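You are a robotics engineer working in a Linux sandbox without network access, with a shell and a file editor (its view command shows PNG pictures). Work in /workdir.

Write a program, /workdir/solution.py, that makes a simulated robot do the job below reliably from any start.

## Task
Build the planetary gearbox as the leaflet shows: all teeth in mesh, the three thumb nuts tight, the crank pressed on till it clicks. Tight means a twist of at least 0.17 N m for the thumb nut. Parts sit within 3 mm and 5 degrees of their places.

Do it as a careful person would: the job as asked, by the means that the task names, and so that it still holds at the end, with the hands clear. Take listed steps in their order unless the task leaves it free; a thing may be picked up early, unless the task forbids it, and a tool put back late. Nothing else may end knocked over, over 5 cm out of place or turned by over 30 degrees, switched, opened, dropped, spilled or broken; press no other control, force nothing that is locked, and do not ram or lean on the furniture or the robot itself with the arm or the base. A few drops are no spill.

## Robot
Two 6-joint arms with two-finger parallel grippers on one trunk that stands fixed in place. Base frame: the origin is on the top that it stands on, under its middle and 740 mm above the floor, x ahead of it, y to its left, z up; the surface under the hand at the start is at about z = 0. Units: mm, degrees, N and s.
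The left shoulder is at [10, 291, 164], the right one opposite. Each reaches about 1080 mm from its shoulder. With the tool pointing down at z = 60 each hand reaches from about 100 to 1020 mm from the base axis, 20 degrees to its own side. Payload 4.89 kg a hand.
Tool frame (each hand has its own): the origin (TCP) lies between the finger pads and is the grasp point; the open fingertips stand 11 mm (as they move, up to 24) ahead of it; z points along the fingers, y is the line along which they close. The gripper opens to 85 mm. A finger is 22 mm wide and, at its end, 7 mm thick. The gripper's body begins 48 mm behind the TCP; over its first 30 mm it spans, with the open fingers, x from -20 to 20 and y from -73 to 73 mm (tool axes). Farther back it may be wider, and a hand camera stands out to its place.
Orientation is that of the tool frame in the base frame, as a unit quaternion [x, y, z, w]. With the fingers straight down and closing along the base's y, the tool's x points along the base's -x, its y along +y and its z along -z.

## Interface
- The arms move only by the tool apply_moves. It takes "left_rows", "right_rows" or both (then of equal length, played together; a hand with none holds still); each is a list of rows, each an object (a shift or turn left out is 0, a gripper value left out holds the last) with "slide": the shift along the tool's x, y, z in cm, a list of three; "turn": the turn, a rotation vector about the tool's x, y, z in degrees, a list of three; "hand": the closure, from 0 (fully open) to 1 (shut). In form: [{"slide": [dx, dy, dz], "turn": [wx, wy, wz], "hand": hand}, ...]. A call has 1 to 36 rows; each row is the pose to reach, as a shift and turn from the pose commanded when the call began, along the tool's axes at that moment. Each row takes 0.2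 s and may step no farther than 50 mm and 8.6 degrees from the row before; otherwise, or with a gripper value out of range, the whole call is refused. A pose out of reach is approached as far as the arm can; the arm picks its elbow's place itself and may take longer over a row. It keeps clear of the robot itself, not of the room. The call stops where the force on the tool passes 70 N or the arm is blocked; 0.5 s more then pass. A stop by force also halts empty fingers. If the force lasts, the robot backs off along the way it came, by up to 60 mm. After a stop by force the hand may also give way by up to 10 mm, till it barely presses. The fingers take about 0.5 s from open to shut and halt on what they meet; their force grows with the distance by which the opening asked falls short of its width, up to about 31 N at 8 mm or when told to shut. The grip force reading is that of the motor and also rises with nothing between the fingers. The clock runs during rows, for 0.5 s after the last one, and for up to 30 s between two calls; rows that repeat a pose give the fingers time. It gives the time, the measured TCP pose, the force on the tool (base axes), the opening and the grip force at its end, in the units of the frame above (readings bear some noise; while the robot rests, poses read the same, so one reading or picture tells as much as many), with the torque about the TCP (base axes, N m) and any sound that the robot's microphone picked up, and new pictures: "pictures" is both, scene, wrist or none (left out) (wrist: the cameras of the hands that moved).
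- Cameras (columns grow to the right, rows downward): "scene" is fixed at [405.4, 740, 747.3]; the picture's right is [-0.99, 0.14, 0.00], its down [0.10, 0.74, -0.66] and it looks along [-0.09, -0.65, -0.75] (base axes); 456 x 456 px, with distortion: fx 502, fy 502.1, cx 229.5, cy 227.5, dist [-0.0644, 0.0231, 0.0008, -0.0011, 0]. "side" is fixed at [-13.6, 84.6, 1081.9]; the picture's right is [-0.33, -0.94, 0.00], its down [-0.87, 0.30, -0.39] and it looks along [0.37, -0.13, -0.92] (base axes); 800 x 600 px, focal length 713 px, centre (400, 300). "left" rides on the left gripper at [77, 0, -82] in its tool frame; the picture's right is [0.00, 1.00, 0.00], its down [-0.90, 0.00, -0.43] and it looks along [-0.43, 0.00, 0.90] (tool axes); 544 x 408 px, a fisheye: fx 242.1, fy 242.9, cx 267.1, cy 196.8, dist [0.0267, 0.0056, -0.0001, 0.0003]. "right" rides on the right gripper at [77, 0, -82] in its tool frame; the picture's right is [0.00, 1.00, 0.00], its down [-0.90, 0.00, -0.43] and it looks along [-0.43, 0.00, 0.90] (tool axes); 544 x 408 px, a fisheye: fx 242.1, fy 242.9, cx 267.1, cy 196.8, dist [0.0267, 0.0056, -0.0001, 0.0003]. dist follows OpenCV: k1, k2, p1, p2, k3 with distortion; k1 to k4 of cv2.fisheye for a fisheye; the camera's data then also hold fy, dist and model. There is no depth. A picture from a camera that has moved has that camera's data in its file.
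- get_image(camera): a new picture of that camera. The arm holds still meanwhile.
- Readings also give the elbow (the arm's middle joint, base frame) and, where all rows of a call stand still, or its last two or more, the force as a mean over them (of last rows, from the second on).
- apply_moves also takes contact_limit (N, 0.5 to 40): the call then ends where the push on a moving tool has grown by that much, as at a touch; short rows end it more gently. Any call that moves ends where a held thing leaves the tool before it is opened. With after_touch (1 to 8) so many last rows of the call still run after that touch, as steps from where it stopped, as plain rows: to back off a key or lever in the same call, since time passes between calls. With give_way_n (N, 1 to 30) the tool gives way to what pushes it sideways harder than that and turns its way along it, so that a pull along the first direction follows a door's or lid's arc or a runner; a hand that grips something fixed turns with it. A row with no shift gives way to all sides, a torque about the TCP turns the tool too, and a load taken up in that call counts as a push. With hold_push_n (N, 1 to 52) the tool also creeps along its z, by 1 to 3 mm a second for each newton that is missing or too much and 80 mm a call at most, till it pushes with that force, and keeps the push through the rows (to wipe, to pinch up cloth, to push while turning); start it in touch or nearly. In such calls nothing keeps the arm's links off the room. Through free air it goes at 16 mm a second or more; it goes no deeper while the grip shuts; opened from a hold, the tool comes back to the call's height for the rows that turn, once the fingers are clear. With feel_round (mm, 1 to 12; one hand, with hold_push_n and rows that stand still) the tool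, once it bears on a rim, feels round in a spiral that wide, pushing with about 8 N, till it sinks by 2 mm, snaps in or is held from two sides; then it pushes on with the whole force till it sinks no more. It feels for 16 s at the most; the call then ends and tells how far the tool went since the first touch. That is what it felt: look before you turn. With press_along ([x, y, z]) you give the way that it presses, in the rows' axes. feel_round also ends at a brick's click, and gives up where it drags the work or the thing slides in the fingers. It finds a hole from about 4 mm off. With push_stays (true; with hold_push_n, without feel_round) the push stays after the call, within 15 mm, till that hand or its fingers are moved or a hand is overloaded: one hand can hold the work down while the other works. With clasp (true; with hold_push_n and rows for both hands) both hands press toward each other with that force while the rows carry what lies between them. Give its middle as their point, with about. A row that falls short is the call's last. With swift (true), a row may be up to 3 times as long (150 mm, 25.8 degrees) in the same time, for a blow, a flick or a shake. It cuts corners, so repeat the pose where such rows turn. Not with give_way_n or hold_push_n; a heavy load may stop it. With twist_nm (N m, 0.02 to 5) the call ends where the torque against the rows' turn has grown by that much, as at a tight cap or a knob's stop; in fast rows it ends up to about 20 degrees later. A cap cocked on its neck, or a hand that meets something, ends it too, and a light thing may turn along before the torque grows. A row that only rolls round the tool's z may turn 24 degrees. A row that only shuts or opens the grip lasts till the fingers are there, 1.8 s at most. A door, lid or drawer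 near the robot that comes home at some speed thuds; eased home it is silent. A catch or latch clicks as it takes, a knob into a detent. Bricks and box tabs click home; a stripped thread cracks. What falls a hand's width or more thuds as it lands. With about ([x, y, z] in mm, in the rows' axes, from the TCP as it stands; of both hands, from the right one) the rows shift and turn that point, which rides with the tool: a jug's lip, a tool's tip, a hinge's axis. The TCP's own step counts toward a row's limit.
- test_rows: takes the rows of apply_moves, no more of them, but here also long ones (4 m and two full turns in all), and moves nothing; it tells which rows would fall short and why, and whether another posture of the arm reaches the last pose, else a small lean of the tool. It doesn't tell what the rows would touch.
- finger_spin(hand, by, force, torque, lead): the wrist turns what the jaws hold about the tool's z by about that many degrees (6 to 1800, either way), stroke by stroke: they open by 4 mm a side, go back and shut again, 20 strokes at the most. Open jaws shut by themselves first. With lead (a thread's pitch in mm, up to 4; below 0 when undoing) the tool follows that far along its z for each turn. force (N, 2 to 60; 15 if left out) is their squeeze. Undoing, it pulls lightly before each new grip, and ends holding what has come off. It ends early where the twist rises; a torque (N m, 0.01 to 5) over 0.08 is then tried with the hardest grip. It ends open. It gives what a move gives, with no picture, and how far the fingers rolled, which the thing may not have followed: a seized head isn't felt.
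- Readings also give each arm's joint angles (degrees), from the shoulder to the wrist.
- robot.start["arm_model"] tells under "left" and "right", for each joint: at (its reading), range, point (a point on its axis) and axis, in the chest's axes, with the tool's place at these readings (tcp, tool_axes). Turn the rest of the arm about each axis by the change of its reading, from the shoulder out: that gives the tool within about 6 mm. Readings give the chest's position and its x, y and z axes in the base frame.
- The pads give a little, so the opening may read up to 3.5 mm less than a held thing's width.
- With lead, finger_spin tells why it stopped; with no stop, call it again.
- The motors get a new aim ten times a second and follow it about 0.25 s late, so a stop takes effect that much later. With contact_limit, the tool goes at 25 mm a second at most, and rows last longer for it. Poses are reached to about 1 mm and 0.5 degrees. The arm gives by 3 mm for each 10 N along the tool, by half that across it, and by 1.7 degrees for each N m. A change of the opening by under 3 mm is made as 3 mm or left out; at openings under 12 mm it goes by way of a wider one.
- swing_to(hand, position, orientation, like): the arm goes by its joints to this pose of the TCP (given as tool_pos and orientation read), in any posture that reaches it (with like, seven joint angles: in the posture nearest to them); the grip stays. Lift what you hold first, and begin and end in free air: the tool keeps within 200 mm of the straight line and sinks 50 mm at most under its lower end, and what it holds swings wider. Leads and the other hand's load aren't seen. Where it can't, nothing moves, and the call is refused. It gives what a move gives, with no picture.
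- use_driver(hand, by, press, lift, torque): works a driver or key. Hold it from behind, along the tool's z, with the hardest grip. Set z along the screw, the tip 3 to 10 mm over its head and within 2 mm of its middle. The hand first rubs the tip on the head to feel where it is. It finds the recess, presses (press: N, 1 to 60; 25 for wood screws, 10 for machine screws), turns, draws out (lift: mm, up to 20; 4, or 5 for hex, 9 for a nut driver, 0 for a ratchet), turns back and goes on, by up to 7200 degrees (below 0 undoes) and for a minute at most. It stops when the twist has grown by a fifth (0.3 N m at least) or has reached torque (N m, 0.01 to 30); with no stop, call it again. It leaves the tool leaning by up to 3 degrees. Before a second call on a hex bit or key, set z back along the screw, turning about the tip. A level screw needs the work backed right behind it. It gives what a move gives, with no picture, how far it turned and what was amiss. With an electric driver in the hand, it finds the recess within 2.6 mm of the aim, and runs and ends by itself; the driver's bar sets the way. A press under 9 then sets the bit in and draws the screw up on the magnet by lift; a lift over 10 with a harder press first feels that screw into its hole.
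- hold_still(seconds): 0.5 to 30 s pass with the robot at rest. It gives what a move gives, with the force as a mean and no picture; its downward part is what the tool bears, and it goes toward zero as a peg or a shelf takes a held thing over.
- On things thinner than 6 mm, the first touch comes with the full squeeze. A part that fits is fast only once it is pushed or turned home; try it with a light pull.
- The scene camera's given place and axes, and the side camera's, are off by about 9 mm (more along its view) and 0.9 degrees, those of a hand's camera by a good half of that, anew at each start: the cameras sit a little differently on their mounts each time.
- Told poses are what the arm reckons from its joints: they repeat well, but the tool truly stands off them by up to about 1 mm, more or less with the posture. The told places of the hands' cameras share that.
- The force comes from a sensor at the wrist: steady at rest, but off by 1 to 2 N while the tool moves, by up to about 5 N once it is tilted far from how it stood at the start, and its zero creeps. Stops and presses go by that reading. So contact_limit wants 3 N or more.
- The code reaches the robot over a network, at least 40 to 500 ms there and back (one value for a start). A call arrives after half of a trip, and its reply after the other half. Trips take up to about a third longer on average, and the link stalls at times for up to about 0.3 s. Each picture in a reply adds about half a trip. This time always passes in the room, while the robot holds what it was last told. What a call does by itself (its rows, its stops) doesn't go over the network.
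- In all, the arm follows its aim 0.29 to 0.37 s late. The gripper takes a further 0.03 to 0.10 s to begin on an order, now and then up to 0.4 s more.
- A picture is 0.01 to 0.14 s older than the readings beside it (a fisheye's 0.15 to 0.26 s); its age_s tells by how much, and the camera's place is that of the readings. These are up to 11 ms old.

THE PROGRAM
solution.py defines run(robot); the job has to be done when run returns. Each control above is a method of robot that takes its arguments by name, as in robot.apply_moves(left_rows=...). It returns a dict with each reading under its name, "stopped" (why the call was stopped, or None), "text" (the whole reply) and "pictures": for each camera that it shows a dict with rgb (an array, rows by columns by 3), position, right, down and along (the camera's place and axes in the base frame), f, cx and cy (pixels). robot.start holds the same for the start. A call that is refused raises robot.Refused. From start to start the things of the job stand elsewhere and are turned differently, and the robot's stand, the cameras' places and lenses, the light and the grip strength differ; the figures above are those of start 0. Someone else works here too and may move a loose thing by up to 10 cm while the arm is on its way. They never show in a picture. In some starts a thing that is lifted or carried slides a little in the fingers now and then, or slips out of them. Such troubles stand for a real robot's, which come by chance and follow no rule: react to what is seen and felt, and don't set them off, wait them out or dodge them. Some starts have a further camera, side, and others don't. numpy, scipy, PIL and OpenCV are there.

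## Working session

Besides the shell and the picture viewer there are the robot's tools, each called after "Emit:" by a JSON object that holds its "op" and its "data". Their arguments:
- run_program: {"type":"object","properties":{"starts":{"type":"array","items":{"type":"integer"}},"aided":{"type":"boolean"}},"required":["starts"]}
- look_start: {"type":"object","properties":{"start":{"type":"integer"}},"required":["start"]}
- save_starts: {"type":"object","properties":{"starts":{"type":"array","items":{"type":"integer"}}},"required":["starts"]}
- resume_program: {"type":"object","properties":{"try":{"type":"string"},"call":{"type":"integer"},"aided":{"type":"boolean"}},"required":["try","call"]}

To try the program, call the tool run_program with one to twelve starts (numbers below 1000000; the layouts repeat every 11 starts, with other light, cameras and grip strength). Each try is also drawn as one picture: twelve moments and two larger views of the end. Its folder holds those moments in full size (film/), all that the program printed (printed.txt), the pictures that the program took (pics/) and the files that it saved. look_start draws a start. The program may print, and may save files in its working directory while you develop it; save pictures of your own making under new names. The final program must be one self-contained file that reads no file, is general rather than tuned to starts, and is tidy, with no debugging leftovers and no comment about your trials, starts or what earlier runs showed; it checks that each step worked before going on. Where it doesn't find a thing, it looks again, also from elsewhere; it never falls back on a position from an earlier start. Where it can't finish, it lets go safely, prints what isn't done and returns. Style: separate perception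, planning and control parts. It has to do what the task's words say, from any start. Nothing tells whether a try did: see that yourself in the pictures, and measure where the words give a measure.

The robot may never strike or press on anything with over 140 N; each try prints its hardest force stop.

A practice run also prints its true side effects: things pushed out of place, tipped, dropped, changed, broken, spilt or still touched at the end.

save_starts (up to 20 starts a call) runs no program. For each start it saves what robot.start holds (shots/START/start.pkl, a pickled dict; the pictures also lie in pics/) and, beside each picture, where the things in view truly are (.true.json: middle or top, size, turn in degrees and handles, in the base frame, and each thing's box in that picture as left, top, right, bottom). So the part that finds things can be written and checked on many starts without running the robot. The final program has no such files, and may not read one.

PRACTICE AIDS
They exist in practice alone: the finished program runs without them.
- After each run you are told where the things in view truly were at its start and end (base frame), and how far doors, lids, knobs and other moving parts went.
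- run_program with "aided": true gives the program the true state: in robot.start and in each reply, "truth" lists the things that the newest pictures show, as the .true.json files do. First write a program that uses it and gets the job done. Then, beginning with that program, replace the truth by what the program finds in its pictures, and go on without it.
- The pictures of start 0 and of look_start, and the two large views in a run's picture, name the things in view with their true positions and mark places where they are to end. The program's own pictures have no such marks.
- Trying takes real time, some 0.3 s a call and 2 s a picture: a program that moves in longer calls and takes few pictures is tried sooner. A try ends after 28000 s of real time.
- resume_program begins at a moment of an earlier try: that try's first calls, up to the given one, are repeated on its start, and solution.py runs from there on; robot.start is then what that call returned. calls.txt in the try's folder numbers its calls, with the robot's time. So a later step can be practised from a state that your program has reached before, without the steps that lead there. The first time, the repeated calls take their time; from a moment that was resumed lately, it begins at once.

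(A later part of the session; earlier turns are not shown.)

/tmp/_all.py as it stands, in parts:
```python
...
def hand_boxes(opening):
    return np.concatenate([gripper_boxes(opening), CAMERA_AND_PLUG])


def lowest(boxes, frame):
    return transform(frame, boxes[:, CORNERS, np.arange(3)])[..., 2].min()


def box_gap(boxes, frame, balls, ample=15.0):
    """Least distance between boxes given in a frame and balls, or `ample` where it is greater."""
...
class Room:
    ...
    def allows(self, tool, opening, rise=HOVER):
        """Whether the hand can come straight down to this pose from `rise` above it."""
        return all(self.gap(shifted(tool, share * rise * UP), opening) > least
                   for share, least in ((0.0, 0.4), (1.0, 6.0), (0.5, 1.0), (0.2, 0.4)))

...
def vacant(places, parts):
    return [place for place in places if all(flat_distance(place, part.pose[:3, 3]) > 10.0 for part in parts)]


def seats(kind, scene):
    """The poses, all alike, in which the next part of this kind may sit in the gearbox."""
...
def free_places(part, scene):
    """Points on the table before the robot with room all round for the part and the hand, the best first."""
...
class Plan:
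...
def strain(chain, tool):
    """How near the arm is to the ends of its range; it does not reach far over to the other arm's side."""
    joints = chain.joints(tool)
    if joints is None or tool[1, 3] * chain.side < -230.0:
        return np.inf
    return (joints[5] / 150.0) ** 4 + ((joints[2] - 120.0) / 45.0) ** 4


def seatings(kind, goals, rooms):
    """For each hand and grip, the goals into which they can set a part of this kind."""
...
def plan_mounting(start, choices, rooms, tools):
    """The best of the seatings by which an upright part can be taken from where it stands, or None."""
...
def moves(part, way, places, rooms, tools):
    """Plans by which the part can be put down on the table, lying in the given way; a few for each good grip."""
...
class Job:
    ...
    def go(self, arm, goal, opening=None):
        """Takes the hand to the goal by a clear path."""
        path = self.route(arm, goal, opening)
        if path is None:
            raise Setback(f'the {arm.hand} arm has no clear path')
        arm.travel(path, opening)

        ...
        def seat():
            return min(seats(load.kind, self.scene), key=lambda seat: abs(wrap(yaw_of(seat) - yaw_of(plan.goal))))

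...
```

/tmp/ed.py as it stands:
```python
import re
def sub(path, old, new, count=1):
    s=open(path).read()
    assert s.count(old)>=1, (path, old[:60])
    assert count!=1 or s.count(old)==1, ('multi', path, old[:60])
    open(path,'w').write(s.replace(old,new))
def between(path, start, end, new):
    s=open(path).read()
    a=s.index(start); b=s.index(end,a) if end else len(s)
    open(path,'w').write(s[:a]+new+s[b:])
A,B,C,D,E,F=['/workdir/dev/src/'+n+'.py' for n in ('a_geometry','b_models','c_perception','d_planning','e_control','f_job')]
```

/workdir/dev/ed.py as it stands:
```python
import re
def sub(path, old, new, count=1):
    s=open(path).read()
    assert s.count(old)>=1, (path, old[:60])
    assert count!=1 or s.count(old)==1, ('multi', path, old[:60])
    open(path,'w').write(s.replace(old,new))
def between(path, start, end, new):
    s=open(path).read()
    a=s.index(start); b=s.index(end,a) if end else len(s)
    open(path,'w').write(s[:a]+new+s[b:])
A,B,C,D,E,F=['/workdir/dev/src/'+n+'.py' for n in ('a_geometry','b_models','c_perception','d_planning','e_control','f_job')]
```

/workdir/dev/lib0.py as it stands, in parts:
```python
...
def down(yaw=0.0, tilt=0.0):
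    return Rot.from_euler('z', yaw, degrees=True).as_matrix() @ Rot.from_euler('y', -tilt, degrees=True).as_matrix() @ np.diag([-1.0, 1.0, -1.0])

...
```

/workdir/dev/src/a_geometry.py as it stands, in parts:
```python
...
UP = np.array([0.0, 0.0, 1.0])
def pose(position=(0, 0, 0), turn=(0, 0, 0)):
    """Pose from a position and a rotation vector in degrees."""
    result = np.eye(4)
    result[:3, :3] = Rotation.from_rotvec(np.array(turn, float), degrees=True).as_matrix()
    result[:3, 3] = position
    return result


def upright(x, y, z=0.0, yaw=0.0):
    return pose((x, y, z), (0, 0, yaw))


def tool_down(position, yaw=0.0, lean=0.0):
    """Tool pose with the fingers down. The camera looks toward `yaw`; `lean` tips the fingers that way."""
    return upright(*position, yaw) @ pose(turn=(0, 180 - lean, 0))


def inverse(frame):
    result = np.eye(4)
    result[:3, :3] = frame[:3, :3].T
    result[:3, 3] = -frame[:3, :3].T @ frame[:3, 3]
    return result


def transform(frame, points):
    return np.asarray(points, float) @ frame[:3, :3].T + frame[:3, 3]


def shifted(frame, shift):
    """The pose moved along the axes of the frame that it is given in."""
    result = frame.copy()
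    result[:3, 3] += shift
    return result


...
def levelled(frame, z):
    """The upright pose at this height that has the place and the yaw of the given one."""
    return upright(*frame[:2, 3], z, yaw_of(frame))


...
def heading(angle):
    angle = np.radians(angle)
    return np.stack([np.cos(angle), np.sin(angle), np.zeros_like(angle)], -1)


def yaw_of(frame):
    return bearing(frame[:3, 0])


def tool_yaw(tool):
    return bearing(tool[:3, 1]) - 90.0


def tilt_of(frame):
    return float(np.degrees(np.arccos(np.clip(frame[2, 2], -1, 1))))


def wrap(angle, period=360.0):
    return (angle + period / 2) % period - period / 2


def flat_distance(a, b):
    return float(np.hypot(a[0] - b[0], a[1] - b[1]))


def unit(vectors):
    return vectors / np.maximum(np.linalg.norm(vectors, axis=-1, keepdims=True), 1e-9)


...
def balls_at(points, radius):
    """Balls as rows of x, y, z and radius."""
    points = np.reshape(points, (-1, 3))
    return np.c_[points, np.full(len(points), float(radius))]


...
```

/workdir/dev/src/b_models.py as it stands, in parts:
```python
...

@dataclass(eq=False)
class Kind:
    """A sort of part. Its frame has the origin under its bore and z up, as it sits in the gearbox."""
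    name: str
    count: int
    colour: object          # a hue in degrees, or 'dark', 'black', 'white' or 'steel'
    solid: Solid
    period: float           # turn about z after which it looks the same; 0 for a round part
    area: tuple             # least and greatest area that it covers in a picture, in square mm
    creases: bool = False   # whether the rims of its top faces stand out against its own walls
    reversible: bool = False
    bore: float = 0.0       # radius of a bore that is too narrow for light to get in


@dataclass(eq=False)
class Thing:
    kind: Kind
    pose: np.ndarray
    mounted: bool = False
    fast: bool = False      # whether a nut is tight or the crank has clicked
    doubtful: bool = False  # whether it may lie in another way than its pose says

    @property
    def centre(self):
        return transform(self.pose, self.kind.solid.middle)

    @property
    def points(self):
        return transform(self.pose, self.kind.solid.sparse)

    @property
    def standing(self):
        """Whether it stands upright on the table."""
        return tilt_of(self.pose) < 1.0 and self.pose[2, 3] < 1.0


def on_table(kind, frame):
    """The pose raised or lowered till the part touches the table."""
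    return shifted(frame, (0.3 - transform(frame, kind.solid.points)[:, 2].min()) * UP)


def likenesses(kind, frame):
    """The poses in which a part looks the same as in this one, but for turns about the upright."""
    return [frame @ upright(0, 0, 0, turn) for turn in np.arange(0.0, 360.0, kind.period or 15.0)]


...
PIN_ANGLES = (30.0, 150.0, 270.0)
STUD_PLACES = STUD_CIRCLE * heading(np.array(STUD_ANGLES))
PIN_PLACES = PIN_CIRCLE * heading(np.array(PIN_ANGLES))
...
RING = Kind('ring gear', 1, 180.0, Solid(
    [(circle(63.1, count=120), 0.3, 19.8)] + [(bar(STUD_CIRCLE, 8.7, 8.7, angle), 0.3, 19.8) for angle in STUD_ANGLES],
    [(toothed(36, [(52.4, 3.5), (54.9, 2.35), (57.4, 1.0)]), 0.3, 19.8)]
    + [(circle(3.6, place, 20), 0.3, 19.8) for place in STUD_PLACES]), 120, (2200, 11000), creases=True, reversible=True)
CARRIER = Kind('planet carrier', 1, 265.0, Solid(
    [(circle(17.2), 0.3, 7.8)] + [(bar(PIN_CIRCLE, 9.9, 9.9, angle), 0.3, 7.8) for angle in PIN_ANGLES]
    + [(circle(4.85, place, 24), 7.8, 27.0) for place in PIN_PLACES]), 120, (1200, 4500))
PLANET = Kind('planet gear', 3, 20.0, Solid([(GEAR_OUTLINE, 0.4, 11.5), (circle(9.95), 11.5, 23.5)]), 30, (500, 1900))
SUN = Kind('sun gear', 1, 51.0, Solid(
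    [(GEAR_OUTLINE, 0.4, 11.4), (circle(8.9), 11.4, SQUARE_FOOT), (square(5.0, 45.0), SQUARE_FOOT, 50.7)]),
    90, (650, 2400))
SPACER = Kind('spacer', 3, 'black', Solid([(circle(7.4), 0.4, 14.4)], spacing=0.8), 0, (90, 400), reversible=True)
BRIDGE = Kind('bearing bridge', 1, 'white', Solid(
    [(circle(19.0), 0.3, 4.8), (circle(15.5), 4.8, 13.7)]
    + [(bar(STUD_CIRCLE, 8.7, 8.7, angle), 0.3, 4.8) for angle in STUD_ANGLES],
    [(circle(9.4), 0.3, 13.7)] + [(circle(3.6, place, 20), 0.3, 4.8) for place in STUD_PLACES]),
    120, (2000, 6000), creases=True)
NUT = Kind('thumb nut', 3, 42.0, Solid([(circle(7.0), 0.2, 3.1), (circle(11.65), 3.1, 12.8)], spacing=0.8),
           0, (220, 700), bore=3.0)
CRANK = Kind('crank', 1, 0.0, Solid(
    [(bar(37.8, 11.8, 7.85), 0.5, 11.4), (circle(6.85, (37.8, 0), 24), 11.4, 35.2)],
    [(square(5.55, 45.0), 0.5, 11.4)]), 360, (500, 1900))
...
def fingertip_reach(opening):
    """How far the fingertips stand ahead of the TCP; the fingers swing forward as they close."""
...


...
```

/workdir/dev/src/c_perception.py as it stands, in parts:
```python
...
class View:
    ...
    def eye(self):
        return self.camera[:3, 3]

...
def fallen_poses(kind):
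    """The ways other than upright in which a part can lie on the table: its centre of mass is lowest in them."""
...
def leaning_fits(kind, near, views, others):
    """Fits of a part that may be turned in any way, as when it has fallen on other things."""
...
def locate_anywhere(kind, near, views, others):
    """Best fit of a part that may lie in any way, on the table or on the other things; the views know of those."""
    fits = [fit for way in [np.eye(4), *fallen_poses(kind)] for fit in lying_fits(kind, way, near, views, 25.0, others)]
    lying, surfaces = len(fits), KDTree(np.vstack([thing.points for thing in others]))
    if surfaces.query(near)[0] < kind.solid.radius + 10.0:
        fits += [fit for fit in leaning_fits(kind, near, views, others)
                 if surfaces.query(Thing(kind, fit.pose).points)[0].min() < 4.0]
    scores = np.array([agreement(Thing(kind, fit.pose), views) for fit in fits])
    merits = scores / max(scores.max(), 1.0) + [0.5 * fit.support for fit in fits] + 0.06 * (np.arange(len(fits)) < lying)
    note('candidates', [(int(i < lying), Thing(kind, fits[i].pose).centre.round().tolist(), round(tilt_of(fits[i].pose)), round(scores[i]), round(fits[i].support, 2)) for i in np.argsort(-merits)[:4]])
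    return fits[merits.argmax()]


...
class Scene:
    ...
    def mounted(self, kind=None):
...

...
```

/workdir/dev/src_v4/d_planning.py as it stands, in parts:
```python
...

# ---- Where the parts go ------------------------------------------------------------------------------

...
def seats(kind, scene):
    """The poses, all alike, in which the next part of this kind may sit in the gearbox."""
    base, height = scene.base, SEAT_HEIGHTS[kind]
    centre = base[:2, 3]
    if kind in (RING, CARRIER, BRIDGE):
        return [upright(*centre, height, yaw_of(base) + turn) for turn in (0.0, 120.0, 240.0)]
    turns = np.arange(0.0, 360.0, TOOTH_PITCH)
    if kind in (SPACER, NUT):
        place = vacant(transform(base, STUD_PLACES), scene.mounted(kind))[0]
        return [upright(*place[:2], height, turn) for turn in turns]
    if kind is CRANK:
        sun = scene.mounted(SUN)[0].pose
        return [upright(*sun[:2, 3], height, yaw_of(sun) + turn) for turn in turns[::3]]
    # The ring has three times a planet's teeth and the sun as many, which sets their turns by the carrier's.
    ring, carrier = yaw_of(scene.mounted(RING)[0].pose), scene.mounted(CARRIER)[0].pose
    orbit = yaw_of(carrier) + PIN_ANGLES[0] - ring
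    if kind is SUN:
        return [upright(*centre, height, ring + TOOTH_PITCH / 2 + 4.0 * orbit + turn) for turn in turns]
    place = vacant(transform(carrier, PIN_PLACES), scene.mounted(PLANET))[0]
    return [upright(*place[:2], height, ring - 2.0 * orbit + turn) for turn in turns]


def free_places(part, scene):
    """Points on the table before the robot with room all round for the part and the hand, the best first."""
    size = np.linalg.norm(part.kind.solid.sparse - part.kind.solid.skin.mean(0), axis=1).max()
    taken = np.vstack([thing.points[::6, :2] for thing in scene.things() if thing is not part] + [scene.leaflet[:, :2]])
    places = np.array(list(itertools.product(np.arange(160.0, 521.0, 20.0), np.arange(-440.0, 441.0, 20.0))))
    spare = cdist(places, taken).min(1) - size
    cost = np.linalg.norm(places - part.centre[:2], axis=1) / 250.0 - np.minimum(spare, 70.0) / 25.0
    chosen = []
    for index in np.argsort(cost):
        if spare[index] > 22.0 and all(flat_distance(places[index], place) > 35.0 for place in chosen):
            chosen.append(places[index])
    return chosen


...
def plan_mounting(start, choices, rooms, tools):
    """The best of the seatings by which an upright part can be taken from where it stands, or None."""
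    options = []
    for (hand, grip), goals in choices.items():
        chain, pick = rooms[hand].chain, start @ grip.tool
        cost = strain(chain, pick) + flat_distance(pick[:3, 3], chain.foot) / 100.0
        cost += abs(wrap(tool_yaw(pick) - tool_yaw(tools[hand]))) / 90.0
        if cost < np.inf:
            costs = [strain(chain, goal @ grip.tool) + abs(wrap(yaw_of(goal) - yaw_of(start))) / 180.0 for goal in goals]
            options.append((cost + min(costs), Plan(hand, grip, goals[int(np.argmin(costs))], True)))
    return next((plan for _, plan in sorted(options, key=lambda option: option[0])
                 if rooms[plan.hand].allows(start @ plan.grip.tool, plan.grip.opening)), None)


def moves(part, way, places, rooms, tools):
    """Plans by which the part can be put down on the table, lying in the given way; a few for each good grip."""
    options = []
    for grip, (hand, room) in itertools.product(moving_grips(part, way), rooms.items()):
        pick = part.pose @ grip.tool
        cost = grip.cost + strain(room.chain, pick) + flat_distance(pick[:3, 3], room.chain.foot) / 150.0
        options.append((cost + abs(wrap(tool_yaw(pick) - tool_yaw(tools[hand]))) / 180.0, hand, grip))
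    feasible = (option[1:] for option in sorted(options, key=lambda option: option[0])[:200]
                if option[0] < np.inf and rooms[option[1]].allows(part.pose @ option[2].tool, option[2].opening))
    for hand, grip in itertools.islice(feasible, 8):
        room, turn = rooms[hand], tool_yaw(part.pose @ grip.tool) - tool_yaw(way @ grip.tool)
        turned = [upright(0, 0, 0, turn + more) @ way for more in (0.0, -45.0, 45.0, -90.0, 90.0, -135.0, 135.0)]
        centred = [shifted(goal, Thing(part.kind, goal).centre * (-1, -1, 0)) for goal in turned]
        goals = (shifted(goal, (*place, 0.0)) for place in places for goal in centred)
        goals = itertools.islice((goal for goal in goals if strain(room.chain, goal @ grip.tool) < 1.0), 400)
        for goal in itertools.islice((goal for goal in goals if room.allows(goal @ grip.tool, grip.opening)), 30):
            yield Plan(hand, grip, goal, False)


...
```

```bash
cd /workdir; cat > /tmp/e2.py <<'EOF'
exec(open('/workdir/dev/ed.py').read())
sub(B,'''def likenesses(kind, frame):
    """The poses in which a part looks the same as in this one, but for turns about the upright."""
''','''def equivalents(kind, frame):
    """The poses in which a part looks the same as in this one."""
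''')
sub(C,'''        fits += [fit for fit in leaning_fits(kind, near, views, others)
                 if surfaces.query(Thing(kind, fit.pose).points)[0].min() < 4.0]
''','''        for fit in leaning_fits(kind, near, views, others):
            points = Thing(kind, fit.pose).points
            if surfaces.query(points)[0].min() < 4.0 and points[:, 2].min() > -2.0:
                fits.append(fit)
''')
between(D,"@dataclass\nclass Handle:","# ---- Where the parts go",'''@dataclass
class Handle:
    """A place to grip a part: an upright line midway between the pads, and the yaws that the tool may have there."""
    place: np.ndarray
    bottom: float
    top: float
    width: float
    yaws: tuple
    for_mounting: bool = False
    turn: tuple = (0, 0, 0)     # of the axes in which the handle is given, from the part's own

    @property
    def half_length(self):
        return (self.top - self.bottom) / 2

    def tool(self, yaw, lean=0.0):
        """The tool pose, in the part's frame, that has the handle's middle right between the fingertips."""
        middle = self.place + (self.bottom + self.half_length) * UP
        return pose(turn=self.turn) @ tool_down(middle, yaw, lean) @ pose(-fingertip_reach(self.width) * UP)


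def across_faces(height, radius):
    """The handle for a part that lies on its side, with a pad on either end."""
    return Handle(np.array([0.0, height / 2, 0.0]), -radius, radius, height, (0.0, 180.0), turn=(90, 0, 0))


ALL_ROUND = tuple(np.arange(0.0, 360.0, 15.0))
CENTRE = np.zeros(3)
HANDLES = {
    RING: [Handle(57.25 * heading(stud + offset), 3.0, 20.0, 12.0, (stud + offset - 90.0, stud + offset + 90.0), True)
           for stud in STUD_ANGLES for offset in (35.0, 45.0, 55.0, 65.0, 75.0, 85.0)],
    CARRIER: [Handle(30.0 * heading(angle), 1.5, 8.0, 20.0, (angle,), True) for angle in PIN_ANGLES]
    + [Handle(30.0 * heading(angle), 1.5, 8.0, 20.0, (angle + 180.0,)) for angle in PIN_ANGLES]
    + [Handle(place, 10.0, 27.0, 10.0, ALL_ROUND) for place in PIN_PLACES],
    PLANET: [Handle(CENTRE, 13.5, 24.0, 20.0, ALL_ROUND, True), Handle(CENTRE, 0.5, 11.5, 40.5, ALL_ROUND),
             across_faces(24.0, 9.0)],
    SUN: [Handle(CENTRE, 25.0, 41.0, 18.0, ALL_ROUND, True), Handle(CENTRE, 13.5, 29.0, 18.0, ALL_ROUND),
          Handle(CENTRE, 0.5, 11.5, 40.5, ALL_ROUND)],
    SPACER: [Handle(CENTRE, 2.0, 15.0, 15.0, ALL_ROUND, True), across_faces(15.0, 7.0)],
    BRIDGE: [Handle(CENTRE, 6.5, 14.0, 31.0, ALL_ROUND, True)]
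    + [Handle(reach * heading(angle), 0.5, 5.0, 17.5, (angle, angle + 180.0)) for angle in STUD_ANGLES for reach in (35.0, 52.0)],
    NUT: [Handle(CENTRE, 3.0, 13.0, 23.5, ALL_ROUND, True), across_faces(13.0, 7.0)],
    CRANK: [Handle(CENTRE, 2.0, 12.0, 24.0, (0.0, 180.0), True), Handle(np.array([37.8, 0.0, 0.0]), 16.0, 36.0, 14.0, ALL_ROUND),
            Handle(np.array([0.0, 6.0, 0.0]), -9.0, 9.0, 12.0, (0.0, 180.0), turn=(90, 0, 0))],
}
PAD_PLACES = np.array(list(itertools.product(np.arange(-12.0, 12.1, 1.5), [0.0], np.arange(-4.0, 9.1, 1.0))))


@dataclass(eq=False)
class Grip:
    tool: np.ndarray        # in the part's frame
    width: float
    cost: float = 0.0
    play: float = 12.0      # how much wider than the part the fingers are opened

    @property
    def opening(self):
        return self.width + self.play


def mounting_grips(kind):
    return [Grip(handle.tool(yaw) @ pose(handle.half_length * UP), handle.width)
            for handle in HANDLES[kind] if handle.for_mounting for yaw in handle.yaws]


def placings(handle, tool, frames):
    """Shifts of the tool, each with its cost, that bring enough of the handle between the pads and keep the hand off
    the table with the part in any of the frames: the best one, and the best two that reach less far down."""
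    along = (inverse(tool) @ pose(turn=handle.turn))[:3, 2] * np.linspace(-1, 1, 21)[:, None] * handle.half_length
    from_tip = along - PAD_PLACES[:, None]
    covered = ((np.abs(from_tip[..., 0]) < 10.2) & (from_tip[..., 2] < -0.7)).mean(1) * 2 * handle.half_length
    heights = [lowest(hand_boxes(handle.width + 2.0), frame @ tool) + PAD_PLACES @ (frame @ tool)[2, :3] for frame in frames]
    costs = 8.0 / np.clip(covered, 0.1, 12.0) + np.abs(PAD_PLACES[:, 0]) / 12.0 + np.abs(PAD_PLACES[:, 2] - 4.0) / 40.0
    usable = (covered > 3.0) & (np.min(heights, 0) > 1.3)
    for _ in range(3):
        if usable.any():
            best = np.where(usable, costs, np.inf).argmin()
            yield PAD_PLACES[best], costs[best]
            usable &= heights[0] > heights[0][best] + 2.0


def moving_grips(part, way):
    """Grips that fit the part and clear the table both as it lies and as it would lie in the given way."""
    own, frames = balls_at(part.kind.solid.sparse, 0.0), (part.pose, way)
    for handle in HANDLES[part.kind]:
        level = [yaw for yaw in handle.yaws if all(abs((frame @ handle.tool(yaw))[2, 1]) < 0.2 for frame in frames)]
        for yaw, lean in itertools.product(level, np.arange(-180.0, 180.0, 5.0)):
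            tool = handle.tool(yaw, lean)
            ups = [(frame @ tool)[2, :3] for frame in frames]
            if all(-0.72 < up[0] < 0.87 and up[2] < 0 for up in ups):
                slant = sum((up[0] / 0.6) ** 2 + (up[0] / 0.7) ** 6 + (up[1] / 0.15) ** 2 for up in ups)
                for shift, cost in placings(handle, tool, frames):
                    if box_gap(hand_boxes(handle.width + 2.0), tool @ pose(shift), own) > 0.7:
                        yield Grip(tool @ pose(shift), handle.width, slant + cost)
                        yield Grip(tool @ pose(shift), handle.width, slant + cost + 2.0, play=5.0)


''')
sub(D,'''        place = vacant(transform(base, STUD_PLACES), scene.mounted(kind))[0]
        return [upright(*place[:2], height, turn) for turn in turns]
''','''        places = vacant(transform(base, STUD_PLACES), scene.mounted(kind))
        return [upright(*place[:2], height, turn) for place in places for turn in turns]
''')
sub(D,'''    place = vacant(transform(carrier, PIN_PLACES), scene.mounted(PLANET))[0]
    return [upright(*place[:2], height, ring - 2.0 * orbit + turn) for turn in turns]
''','''    places = vacant(transform(carrier, PIN_PLACES), scene.mounted(PLANET))
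    return [upright(*place[:2], height, ring - 2.0 * orbit + turn) for place in places for turn in turns]


def nearest_seat(kind, scene, frame):
    return min(seats(kind, scene), key=lambda seat: flat_distance(seat[:3, 3], frame[:3, 3])
               + abs(wrap(yaw_of(seat) - yaw_of(frame))) / 10.0)
''')
sub(D,'''    size = np.linalg.norm(part.kind.solid.sparse - part.kind.solid.skin.mean(0), axis=1).max()
''','')
sub(D,"spare = cdist(places, taken).min(1) - size","spare = cdist(places, taken).min(1) - part.kind.solid.radius")
sub(D,'''        cost += abs(wrap(tool_yaw(pick) - tool_yaw(tools[hand]))) / 90.0
        if cost < np.inf:
            costs = [strain(chain, goal @ grip.tool) + abs(wrap(yaw_of(goal) - yaw_of(start))) / 180.0 for goal in goals]
''','''        cost += abs(wrap(tool_yaw(pick) - tool_yaw(tools[hand]))) / 90.0 + flat_distance(pick[:3, 3], tools[hand][:3, 3]) / 400.0
        if cost < np.inf:
            costs = [strain(chain, goal @ grip.tool) + abs(wrap(yaw_of(goal) - yaw_of(start))) / 180.0
                     + flat_distance(goal[:3, 3], start[:3, 3]) / 50.0 for goal in goals]
''')
between(D,"def moves(part, way",None,'''def moves(part, ways, places, rooms, tools):
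    """Plans by which the part can be put down on the table in one of the ways; a few for each good grip."""
    options = []
    for way in ways:
        for grip, (hand, room) in itertools.product(moving_grips(part, way), rooms.items()):
            pick = part.pose @ grip.tool
            cost = grip.cost + strain(room.chain, pick) + flat_distance(pick[:3, 3], room.chain.foot) / 150.0
            options.append((cost + abs(wrap(tool_yaw(pick) - tool_yaw(tools[hand]))) / 180.0, hand, grip, way))
    feasible = (option[1:] for option in sorted(options, key=lambda option: option[0])[:1200]
                if option[0] < np.inf and rooms[option[1]].allows(part.pose @ option[2].tool, option[2].opening))
    for hand, grip, way in itertools.islice(feasible, 8):
        room, turn = rooms[hand], tool_yaw(part.pose @ grip.tool) - tool_yaw(way @ grip.tool)
        turned = [upright(0, 0, 0, turn + more) @ way for more in (0.0, -45.0, 45.0, -90.0, 90.0, -135.0, 135.0)]
        centred = [shifted(goal, Thing(part.kind, goal).centre * (-1, -1, 0)) for goal in turned]
        goals = (shifted(goal, (*place, 0.0)) for place in places for goal in centred)
        goals = itertools.islice((goal for goal in goals if strain(room.chain, goal @ grip.tool) < 1.0), 400)
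        for goal in itertools.islice((goal for goal in goals if room.allows(goal @ grip.tool, grip.width + 12.0)), 20):
            yield Plan(hand, grip, goal, False)


def righting_ways(part):
    """Upright, and tipped the way the part lies now but by so little that it comes to stand when it is let go."""
    axis = unit(np.cross(part.pose[2, :3], UP))
    tips = [tip for tip in (15.0, 28.0) if tip + 60.0 < tilt_of(part.pose) < 150.0]
    return [np.eye(4)] + [on_table(part.kind, pose(turn=tip * axis)) for tip in tips]


def can_turn_on(part, rooms):
    """Whether a hand can take the part as it lies and stand it up, or at least lay it on its side."""
    ways = righting_ways(part) + [way for way in fallen_poses(part.kind) if tilt_of(way) < tilt_of(part.pose) - 30.0]
    grips = itertools.islice((grip for way in ways for grip in moving_grips(part, way)), 0, 400, 4)
    return any(strain(room.chain, part.pose @ grip.tool) < 1.0 and room.allows(part.pose @ grip.tool, grip.width + 22.0)
               for grip in grips for room in rooms.values())


def plan_step(part, scene, rooms, tools):
    """How to mount the part, or else how to put it down so that it can be mounted, or turned further, or got at."""
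    kind = part.kind
    choices = seatings(kind, seats(kind, scene), rooms)
    plan = plan_mounting(part.pose, choices, rooms, tools) if part.standing else None
    if plan is not None or not choices:
        return plan
    places = free_places(part, scene)
    for way in righting_ways(part):
        for plan in itertools.islice(moves(part, [way], places, rooms, tools), 60):
            if plan_mounting(levelled(plan.goal, 0.0), choices, rooms, tools) is not None:
                return plan
    fallen = [equivalents(kind, way) for way in sorted(fallen_poses(kind), key=tilt_of) if tilt_of(way) < 170.0]
    for ways in fallen + [[on_table(kind, part.pose)]]:
        plans = list(itertools.islice(moves(part, ways, places, rooms, tools), 20))
        plan = next((plan for plan in plans if can_turn_on(Thing(kind, plan.goal), rooms)), None)
        if plan is not None:
            return plan
    return plans[0] if plans else None
''')
EOF
python /tmp/e2.py; cat dev/off/plan.py dev/off/ck.py
```

```text
import sys; sys.path.insert(0,'/workdir/dev')
from load import *
import load
from lay import truth
K={k.name:k for k in LOOSE_KINDS}
load.note=lambda *a:None
for k in map(int,sys.argv[1:]):
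    s=pickle.load(open(f'/workdir/shots/{k}/start.pkl','rb'))
    job=Job.__new__(Job); job.load=job.lost_at=None; job.arms={}
    for h in HANDS:
        a=job.arms[h]=Arm.__new__(Arm); a.hand=h; a.chain=Chain(s['arm_model'][h],np.array(s['chest position'])); a.aim=job.parking(a); a.opening=85; a.joints=a.chain.joints(a.aim)
    lf,base,parts=pickle.load(open(f'/workdir/dev/off/scene{k}.pkl','rb'))
    sc=job.scene=Scene(np.eye(4)); sc.leaflet=lf; sc.base=base; sc.parts=[Thing(K[n],at_height(p,0) if tilt_of(p)<10 else p if n=='crank' else upright(*p[:2,3])) for n,p in parts]
    out=[]
    for kind in STEPS:
        part=min(sc.loose(kind), key=lambda part: flat_distance(part.centre, sc.base[:3, 3]))
        for _ in range(4):
            t0=time.time()
            try: p=job.plan(part)
            except Setback as e: out.append(f'{kind.name} NOPLAN {part.centre.round()}'); p=Plan('left',None,seats(kind,sc)[0],True); part.pose=p.goal; part.mounted=True; break
            arm=job.arms[p.hand]; pick=part.pose@p.grip.tool; room=job.room(arm,None,True); dt=time.time()-t0
            vp=next(room.viewpoints(part.centre,tool_yaw(pick),165,p.grip.opening),None)
            hov=shifted(pick,HOVER*UP); flags=''
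            if vp is None: flags+=' NOVIEW'
            else:
                if next(room.routes(arm.aim,vp,p.grip.opening),None) is None: flags+=' NOROUTE1'
                if next(room.routes(vp,hov,p.grip.opening),None) is None: flags+=' NOROUTE2'
            L=Thing(kind,inverse(p.grip.tool)); room=job.room(arm,part,True)
            if next(room.routes(hov,shifted(p.goal@p.grip.tool,(82-p.goal[2,3] if p.mounts else 45)*UP),p.grip.width,L),None) is None: flags+=' NOROUTE3'
            out.append(f"{kind.name[:4]}:{p.hand[0]}"+('' if p.mounts else f"(move {180-tilt_of(pick):.0f}>{180-tilt_of(p.goal@p.grip.tool):.0f} {flat_distance(part.centre,p.goal[:3,3]):.0f}mm {dt:.1f}s)")+flags)
            part.pose=p.goal
            if p.mounts: part.mounted=True; break
    print(k,' '.join(out),flush=True)
import sys; sys.path.insert(0,'/workdir/dev')
from load import *
import load
def job_of(path):
    d=pickle.load(open(path,'rb')); job=Job.__new__(Job); job.arms={}; job.load=job.lost_at=None; job.calibrated=True; job.setbacks=Counter(); vars(job).update(d.get('extra',{}))
    for h in HANDS:
        a=job.arms[h]=Arm.__new__(Arm); vars(a).update(d['arms'][h]); a.mount=Mount(*d['mounts'][h])
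        a.chain=Chain(d['start']['arm_model'][h],np.array(d['start']['chest position']))
    job.scene=Scene(np.eye(4)); job.scene.leaflet=d['leaflet']; job.scene.base=d['base']
    job.scene.parts=[Thing(K[n],*r) for n,*r in d['parts']]
    if d.get('load'):
        h,n,p,g,lp,ls=d['load']; job.load=Load(job.arms[h],Thing(K[n],p),Grip(*g),lp,ls)
    return job
```

```bash
cd /workdir && ls -la dev dev/src dev/off dev/x && wc -l dev/src/*.py dev/tail.py && cat dev/src/a_*.py
```

```text
dev:
total 1680
drwxr-xr-x 9 agent agent    4096 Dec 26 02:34 .
drwxr-xr-x 7 agent agent    4096 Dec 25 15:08 ..
-rw-r--r-- 1 agent agent     529 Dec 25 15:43 build.py
-rw-r--r-- 1 agent agent 1614269 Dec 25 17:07 ck338.pkl
-rw-r--r-- 1 agent agent    8503 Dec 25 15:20 core0.py
-rw-r--r-- 1 agent agent    4989 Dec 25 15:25 dims.py
-rw-r--r-- 1 agent agent    1459 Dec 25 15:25 dims2.py
-rw-r--r-- 1 agent agent     509 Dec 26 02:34 ed.py
-rw-r--r-- 1 agent agent    1413 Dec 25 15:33 lay.py
-rw-r--r-- 1 agent agent    2457 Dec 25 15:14 lib0.py
-rw-r--r-- 1 agent agent    2964 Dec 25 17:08 load.py
drwxr-xr-x 2 agent agent    4096 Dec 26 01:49 off
drwxr-xr-x 2 agent agent    4096 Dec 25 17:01 src
drwxr-xr-x 2 agent agent    4096 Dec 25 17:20 src_v2
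drwxr-xr-x 2 agent agent    4096 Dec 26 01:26 src_v3
drwxr-xr-x 2 agent agent    4096 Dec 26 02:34 src_v4
-rw-r--r-- 1 agent agent    1576 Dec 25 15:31 t1.py
-rw-r--r-- 1 agent agent    4866 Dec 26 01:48 tail.py
-rwxr-xr-x 1 agent agent     585 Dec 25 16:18 tr.sh
drwxr-xr-x 2 agent agent    4096 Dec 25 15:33 v
-rw-r--r-- 1 agent agent    1671 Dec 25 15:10 vis.py
drwxr-xr-x 2 agent agent    4096 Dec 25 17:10 x

dev/off:
total 588
drwxr-xr-x 2 agent agent  4096 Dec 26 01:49 .
drwxr-xr-x 9 agent agent  4096 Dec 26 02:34 ..
-rw-r--r-- 1 agent agent 25399 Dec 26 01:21 020_start0.calls.pkl
-rw-r--r-- 1 agent agent 66223 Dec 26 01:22 020_start1.calls.pkl
-rw-r--r-- 1 agent agent 59780 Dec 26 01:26 020_start8.calls.pkl
-rw-r--r-- 1 agent agent   759 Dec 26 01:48 ck.py
-rw-r--r-- 1 agent agent  1162 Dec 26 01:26 hand.py
-rw-r--r-- 1 agent agent  1344 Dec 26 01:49 names.py
-rw-r--r-- 1 agent agent  2227 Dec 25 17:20 plan.py
-rw-r--r-- 1 agent agent  1770 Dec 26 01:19 replay.py
-rw-r--r-- 1 agent agent 35340 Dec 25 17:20 scene0.pkl
-rw-r--r-- 1 agent agent 35340 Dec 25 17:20 scene1.pkl
-rw-r--r-- 1 agent agent 35340 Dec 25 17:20 scene10.pkl
-rw-r--r-- 1 agent agent 35340 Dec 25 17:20 scene2.pkl
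-rw-r--r-- 1 agent agent 35340 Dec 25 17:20 scene3.pkl
-rw-r--r-- 1 agent agent 35340 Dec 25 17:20 scene4.pkl
-rw-r--r-- 1 agent agent 35340 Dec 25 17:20 scene5.pkl
-rw-r--r-- 1 agent agent 35340 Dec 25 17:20 scene6.pkl
-rw-r--r-- 1 agent agent 35340 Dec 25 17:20 scene7.pkl
-rw-r--r-- 1 agent agent 35340 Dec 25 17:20 scene8.pkl
-rw-r--r-- 1 agent agent 35340 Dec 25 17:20 scene9.pkl
-rw-r--r-- 1 agent agent   995 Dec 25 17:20 survey.py
-rw-r--r-- 1 agent agent  1515 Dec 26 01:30 track.py

dev/src:
total 132
drwxr-xr-x 2 agent agent  4096 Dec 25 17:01 .
drwxr-xr-x 9 agent agent  4096 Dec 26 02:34 ..
-rw-r--r-- 1 agent agent  4294 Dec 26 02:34 a_geometry.py
-rw-r--r-- 1 agent agent 10890 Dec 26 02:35 b_models.py
-rw-r--r-- 1 agent agent 41315 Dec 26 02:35 c_perception.py
-rw-r--r-- 1 agent agent 24759 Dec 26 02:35 d_planning.py
-rw-r--r-- 1 agent agent  5642 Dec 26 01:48 e_control.py
-rw-r--r-- 1 agent agent 24545 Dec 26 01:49 f_job.py

dev/x:
total 48
drwxr-xr-x 2 agent agent 4096 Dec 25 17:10 .
drwxr-xr-x 9 agent agent 4096 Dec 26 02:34 ..
-rw-r--r-- 1 agent agent   99 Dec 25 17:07 crank1.py
-rw-r--r-- 1 agent agent  637 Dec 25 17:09 crank2.py
-rw-r--r-- 1 agent agent  670 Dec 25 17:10 crank3.py
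-rw-r--r-- 1 agent agent  976 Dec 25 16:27 nut1.py
-rw-r--r-- 1 agent agent  534 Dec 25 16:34 nut2.py
-rw-r--r-- 1 agent agent 1155 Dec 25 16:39 nut3.py
-rw-r--r-- 1 agent agent  900 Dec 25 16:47 nut4.py
-rw-r--r-- 1 agent agent  962 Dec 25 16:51 nut5.py
-rw-r--r-- 1 agent agent 1364 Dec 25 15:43 survey.py
-rw-r--r-- 1 agent agent 1349 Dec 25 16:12 touch.py
   140 dev/src/a_geometry.py
   199 dev/src/b_models.py
   765 dev/src/c_perception.py
   441 dev/src/d_planning.py
   122 dev/src/e_control.py
   516 dev/src/f_job.py
    83 dev/tail.py
  2266 total
"""Builds the planetary gearbox with two arms, using the hand cameras and the wrist force sensors.

Parts of this file, in order: geometry, part models, perception, planning, control, the job.
Units are mm, degrees and N. A pose is a 4 x 4 matrix in the robot's base frame unless stated otherwise.
"""
import copy
import itertools
from collections import Counter
from contextlib import suppress
from dataclasses import dataclass, field
from functools import cache, partial

import cv2
import numpy as np
from scipy import ndimage
from scipy.optimize import least_squares
from scipy.spatial import KDTree
from scipy.spatial.distance import cdist
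from scipy.spatial.transform import Rotation

# ======================================================================================================
# Geometry
# ======================================================================================================

HANDS = ('left', 'right')
UP = np.array([0.0, 0.0, 1.0])


def pose(position=(0, 0, 0), turn=(0, 0, 0)):
    """Pose from a position and a rotation vector in degrees."""
    result = np.eye(4)
    result[:3, :3] = Rotation.from_rotvec(np.array(turn, float), degrees=True).as_matrix()
    result[:3, 3] = position
    return result


def upright(x, y, z=0.0, yaw=0.0):
    return pose((x, y, z), (0, 0, yaw))


def tool_down(position, yaw=0.0, lean=0.0):
    """Tool pose with the fingers down. The camera looks toward `yaw`; `lean` tips the fingers that way."""
    return upright(*position, yaw) @ pose(turn=(0, 180 - lean, 0))


def inverse(frame):
    result = np.eye(4)
    result[:3, :3] = frame[:3, :3].T
    result[:3, 3] = -frame[:3, :3].T @ frame[:3, 3]
    return result


def transform(frame, points):
    return np.asarray(points, float) @ frame[:3, :3].T + frame[:3, 3]


def shifted(frame, shift):
    """The pose moved along the axes of the frame that it is given in."""
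    result = frame.copy()
    result[:3, 3] += shift
    return result


def at_height(frame, z):
    return shifted(frame, (0, 0, z - frame[2, 3]))


def levelled(frame, z):
    """The upright pose at this height that has the place and the yaw of the given one."""
    return upright(*frame[:2, 3], z, yaw_of(frame))


def turned_about(frame, point, turn):
    """The pose turned by a rotation vector about a fixed point."""
    return pose(point, turn) @ pose(-np.asarray(point, float)) @ frame


def turn_of(frame):
    return Rotation.from_matrix(frame[:3, :3]).as_rotvec(degrees=True)


def continued(turn, before):
    """The same turn as a rotation vector that follows on from the one before, also past half a turn."""
    return min(turn, turn - 360.0 * unit(turn), key=lambda option: np.linalg.norm(option - before))


def bearing(vector):
    return float(np.degrees(np.arctan2(vector[1], vector[0])))


def heading(angle):
    angle = np.radians(angle)
    return np.stack([np.cos(angle), np.sin(angle), np.zeros_like(angle)], -1)


def yaw_of(frame):
    return bearing(frame[:3, 0])


def tool_yaw(tool):
    return bearing(tool[:3, 1]) - 90.0


def tilt_of(frame):
    return float(np.degrees(np.arccos(np.clip(frame[2, 2], -1, 1))))


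def wrap(angle, period=360.0):
    return (angle + period / 2) % period - period / 2


def flat_distance(a, b):
    return float(np.hypot(a[0] - b[0], a[1] - b[1]))


def unit(vectors):
    return vectors / np.maximum(np.linalg.norm(vectors, axis=-1, keepdims=True), 1e-9)


def ramp(values, low, high):
    return np.clip((values - low) / (high - low), 0.0, 1.0)


def box_crossing(origin, directions, low, high):
    """Distances at which rays enter and leave a box; a ray misses where it leaves before it enters."""
    safe = np.where(np.abs(directions) < 1e-9, 1e-9, directions)
    a, b = (low - origin) / safe, (high - origin) / safe
    return np.maximum(np.minimum(a, b).max(-1), 0.0), np.maximum(a, b).min(-1)


def balls_at(points, radius):
    """Balls as rows of x, y, z and radius."""
    points = np.reshape(points, (-1, 3))
    return np.c_[points, np.full(len(points), float(radius))]


def beads(frame, start, end, radius):
    """Balls along a line given in a frame."""
    count = int(np.linalg.norm(np.subtract(end, start)) / (0.7 * radius)) + 2
    return balls_at(transform(frame, np.linspace(start, end, count)), radius)
```

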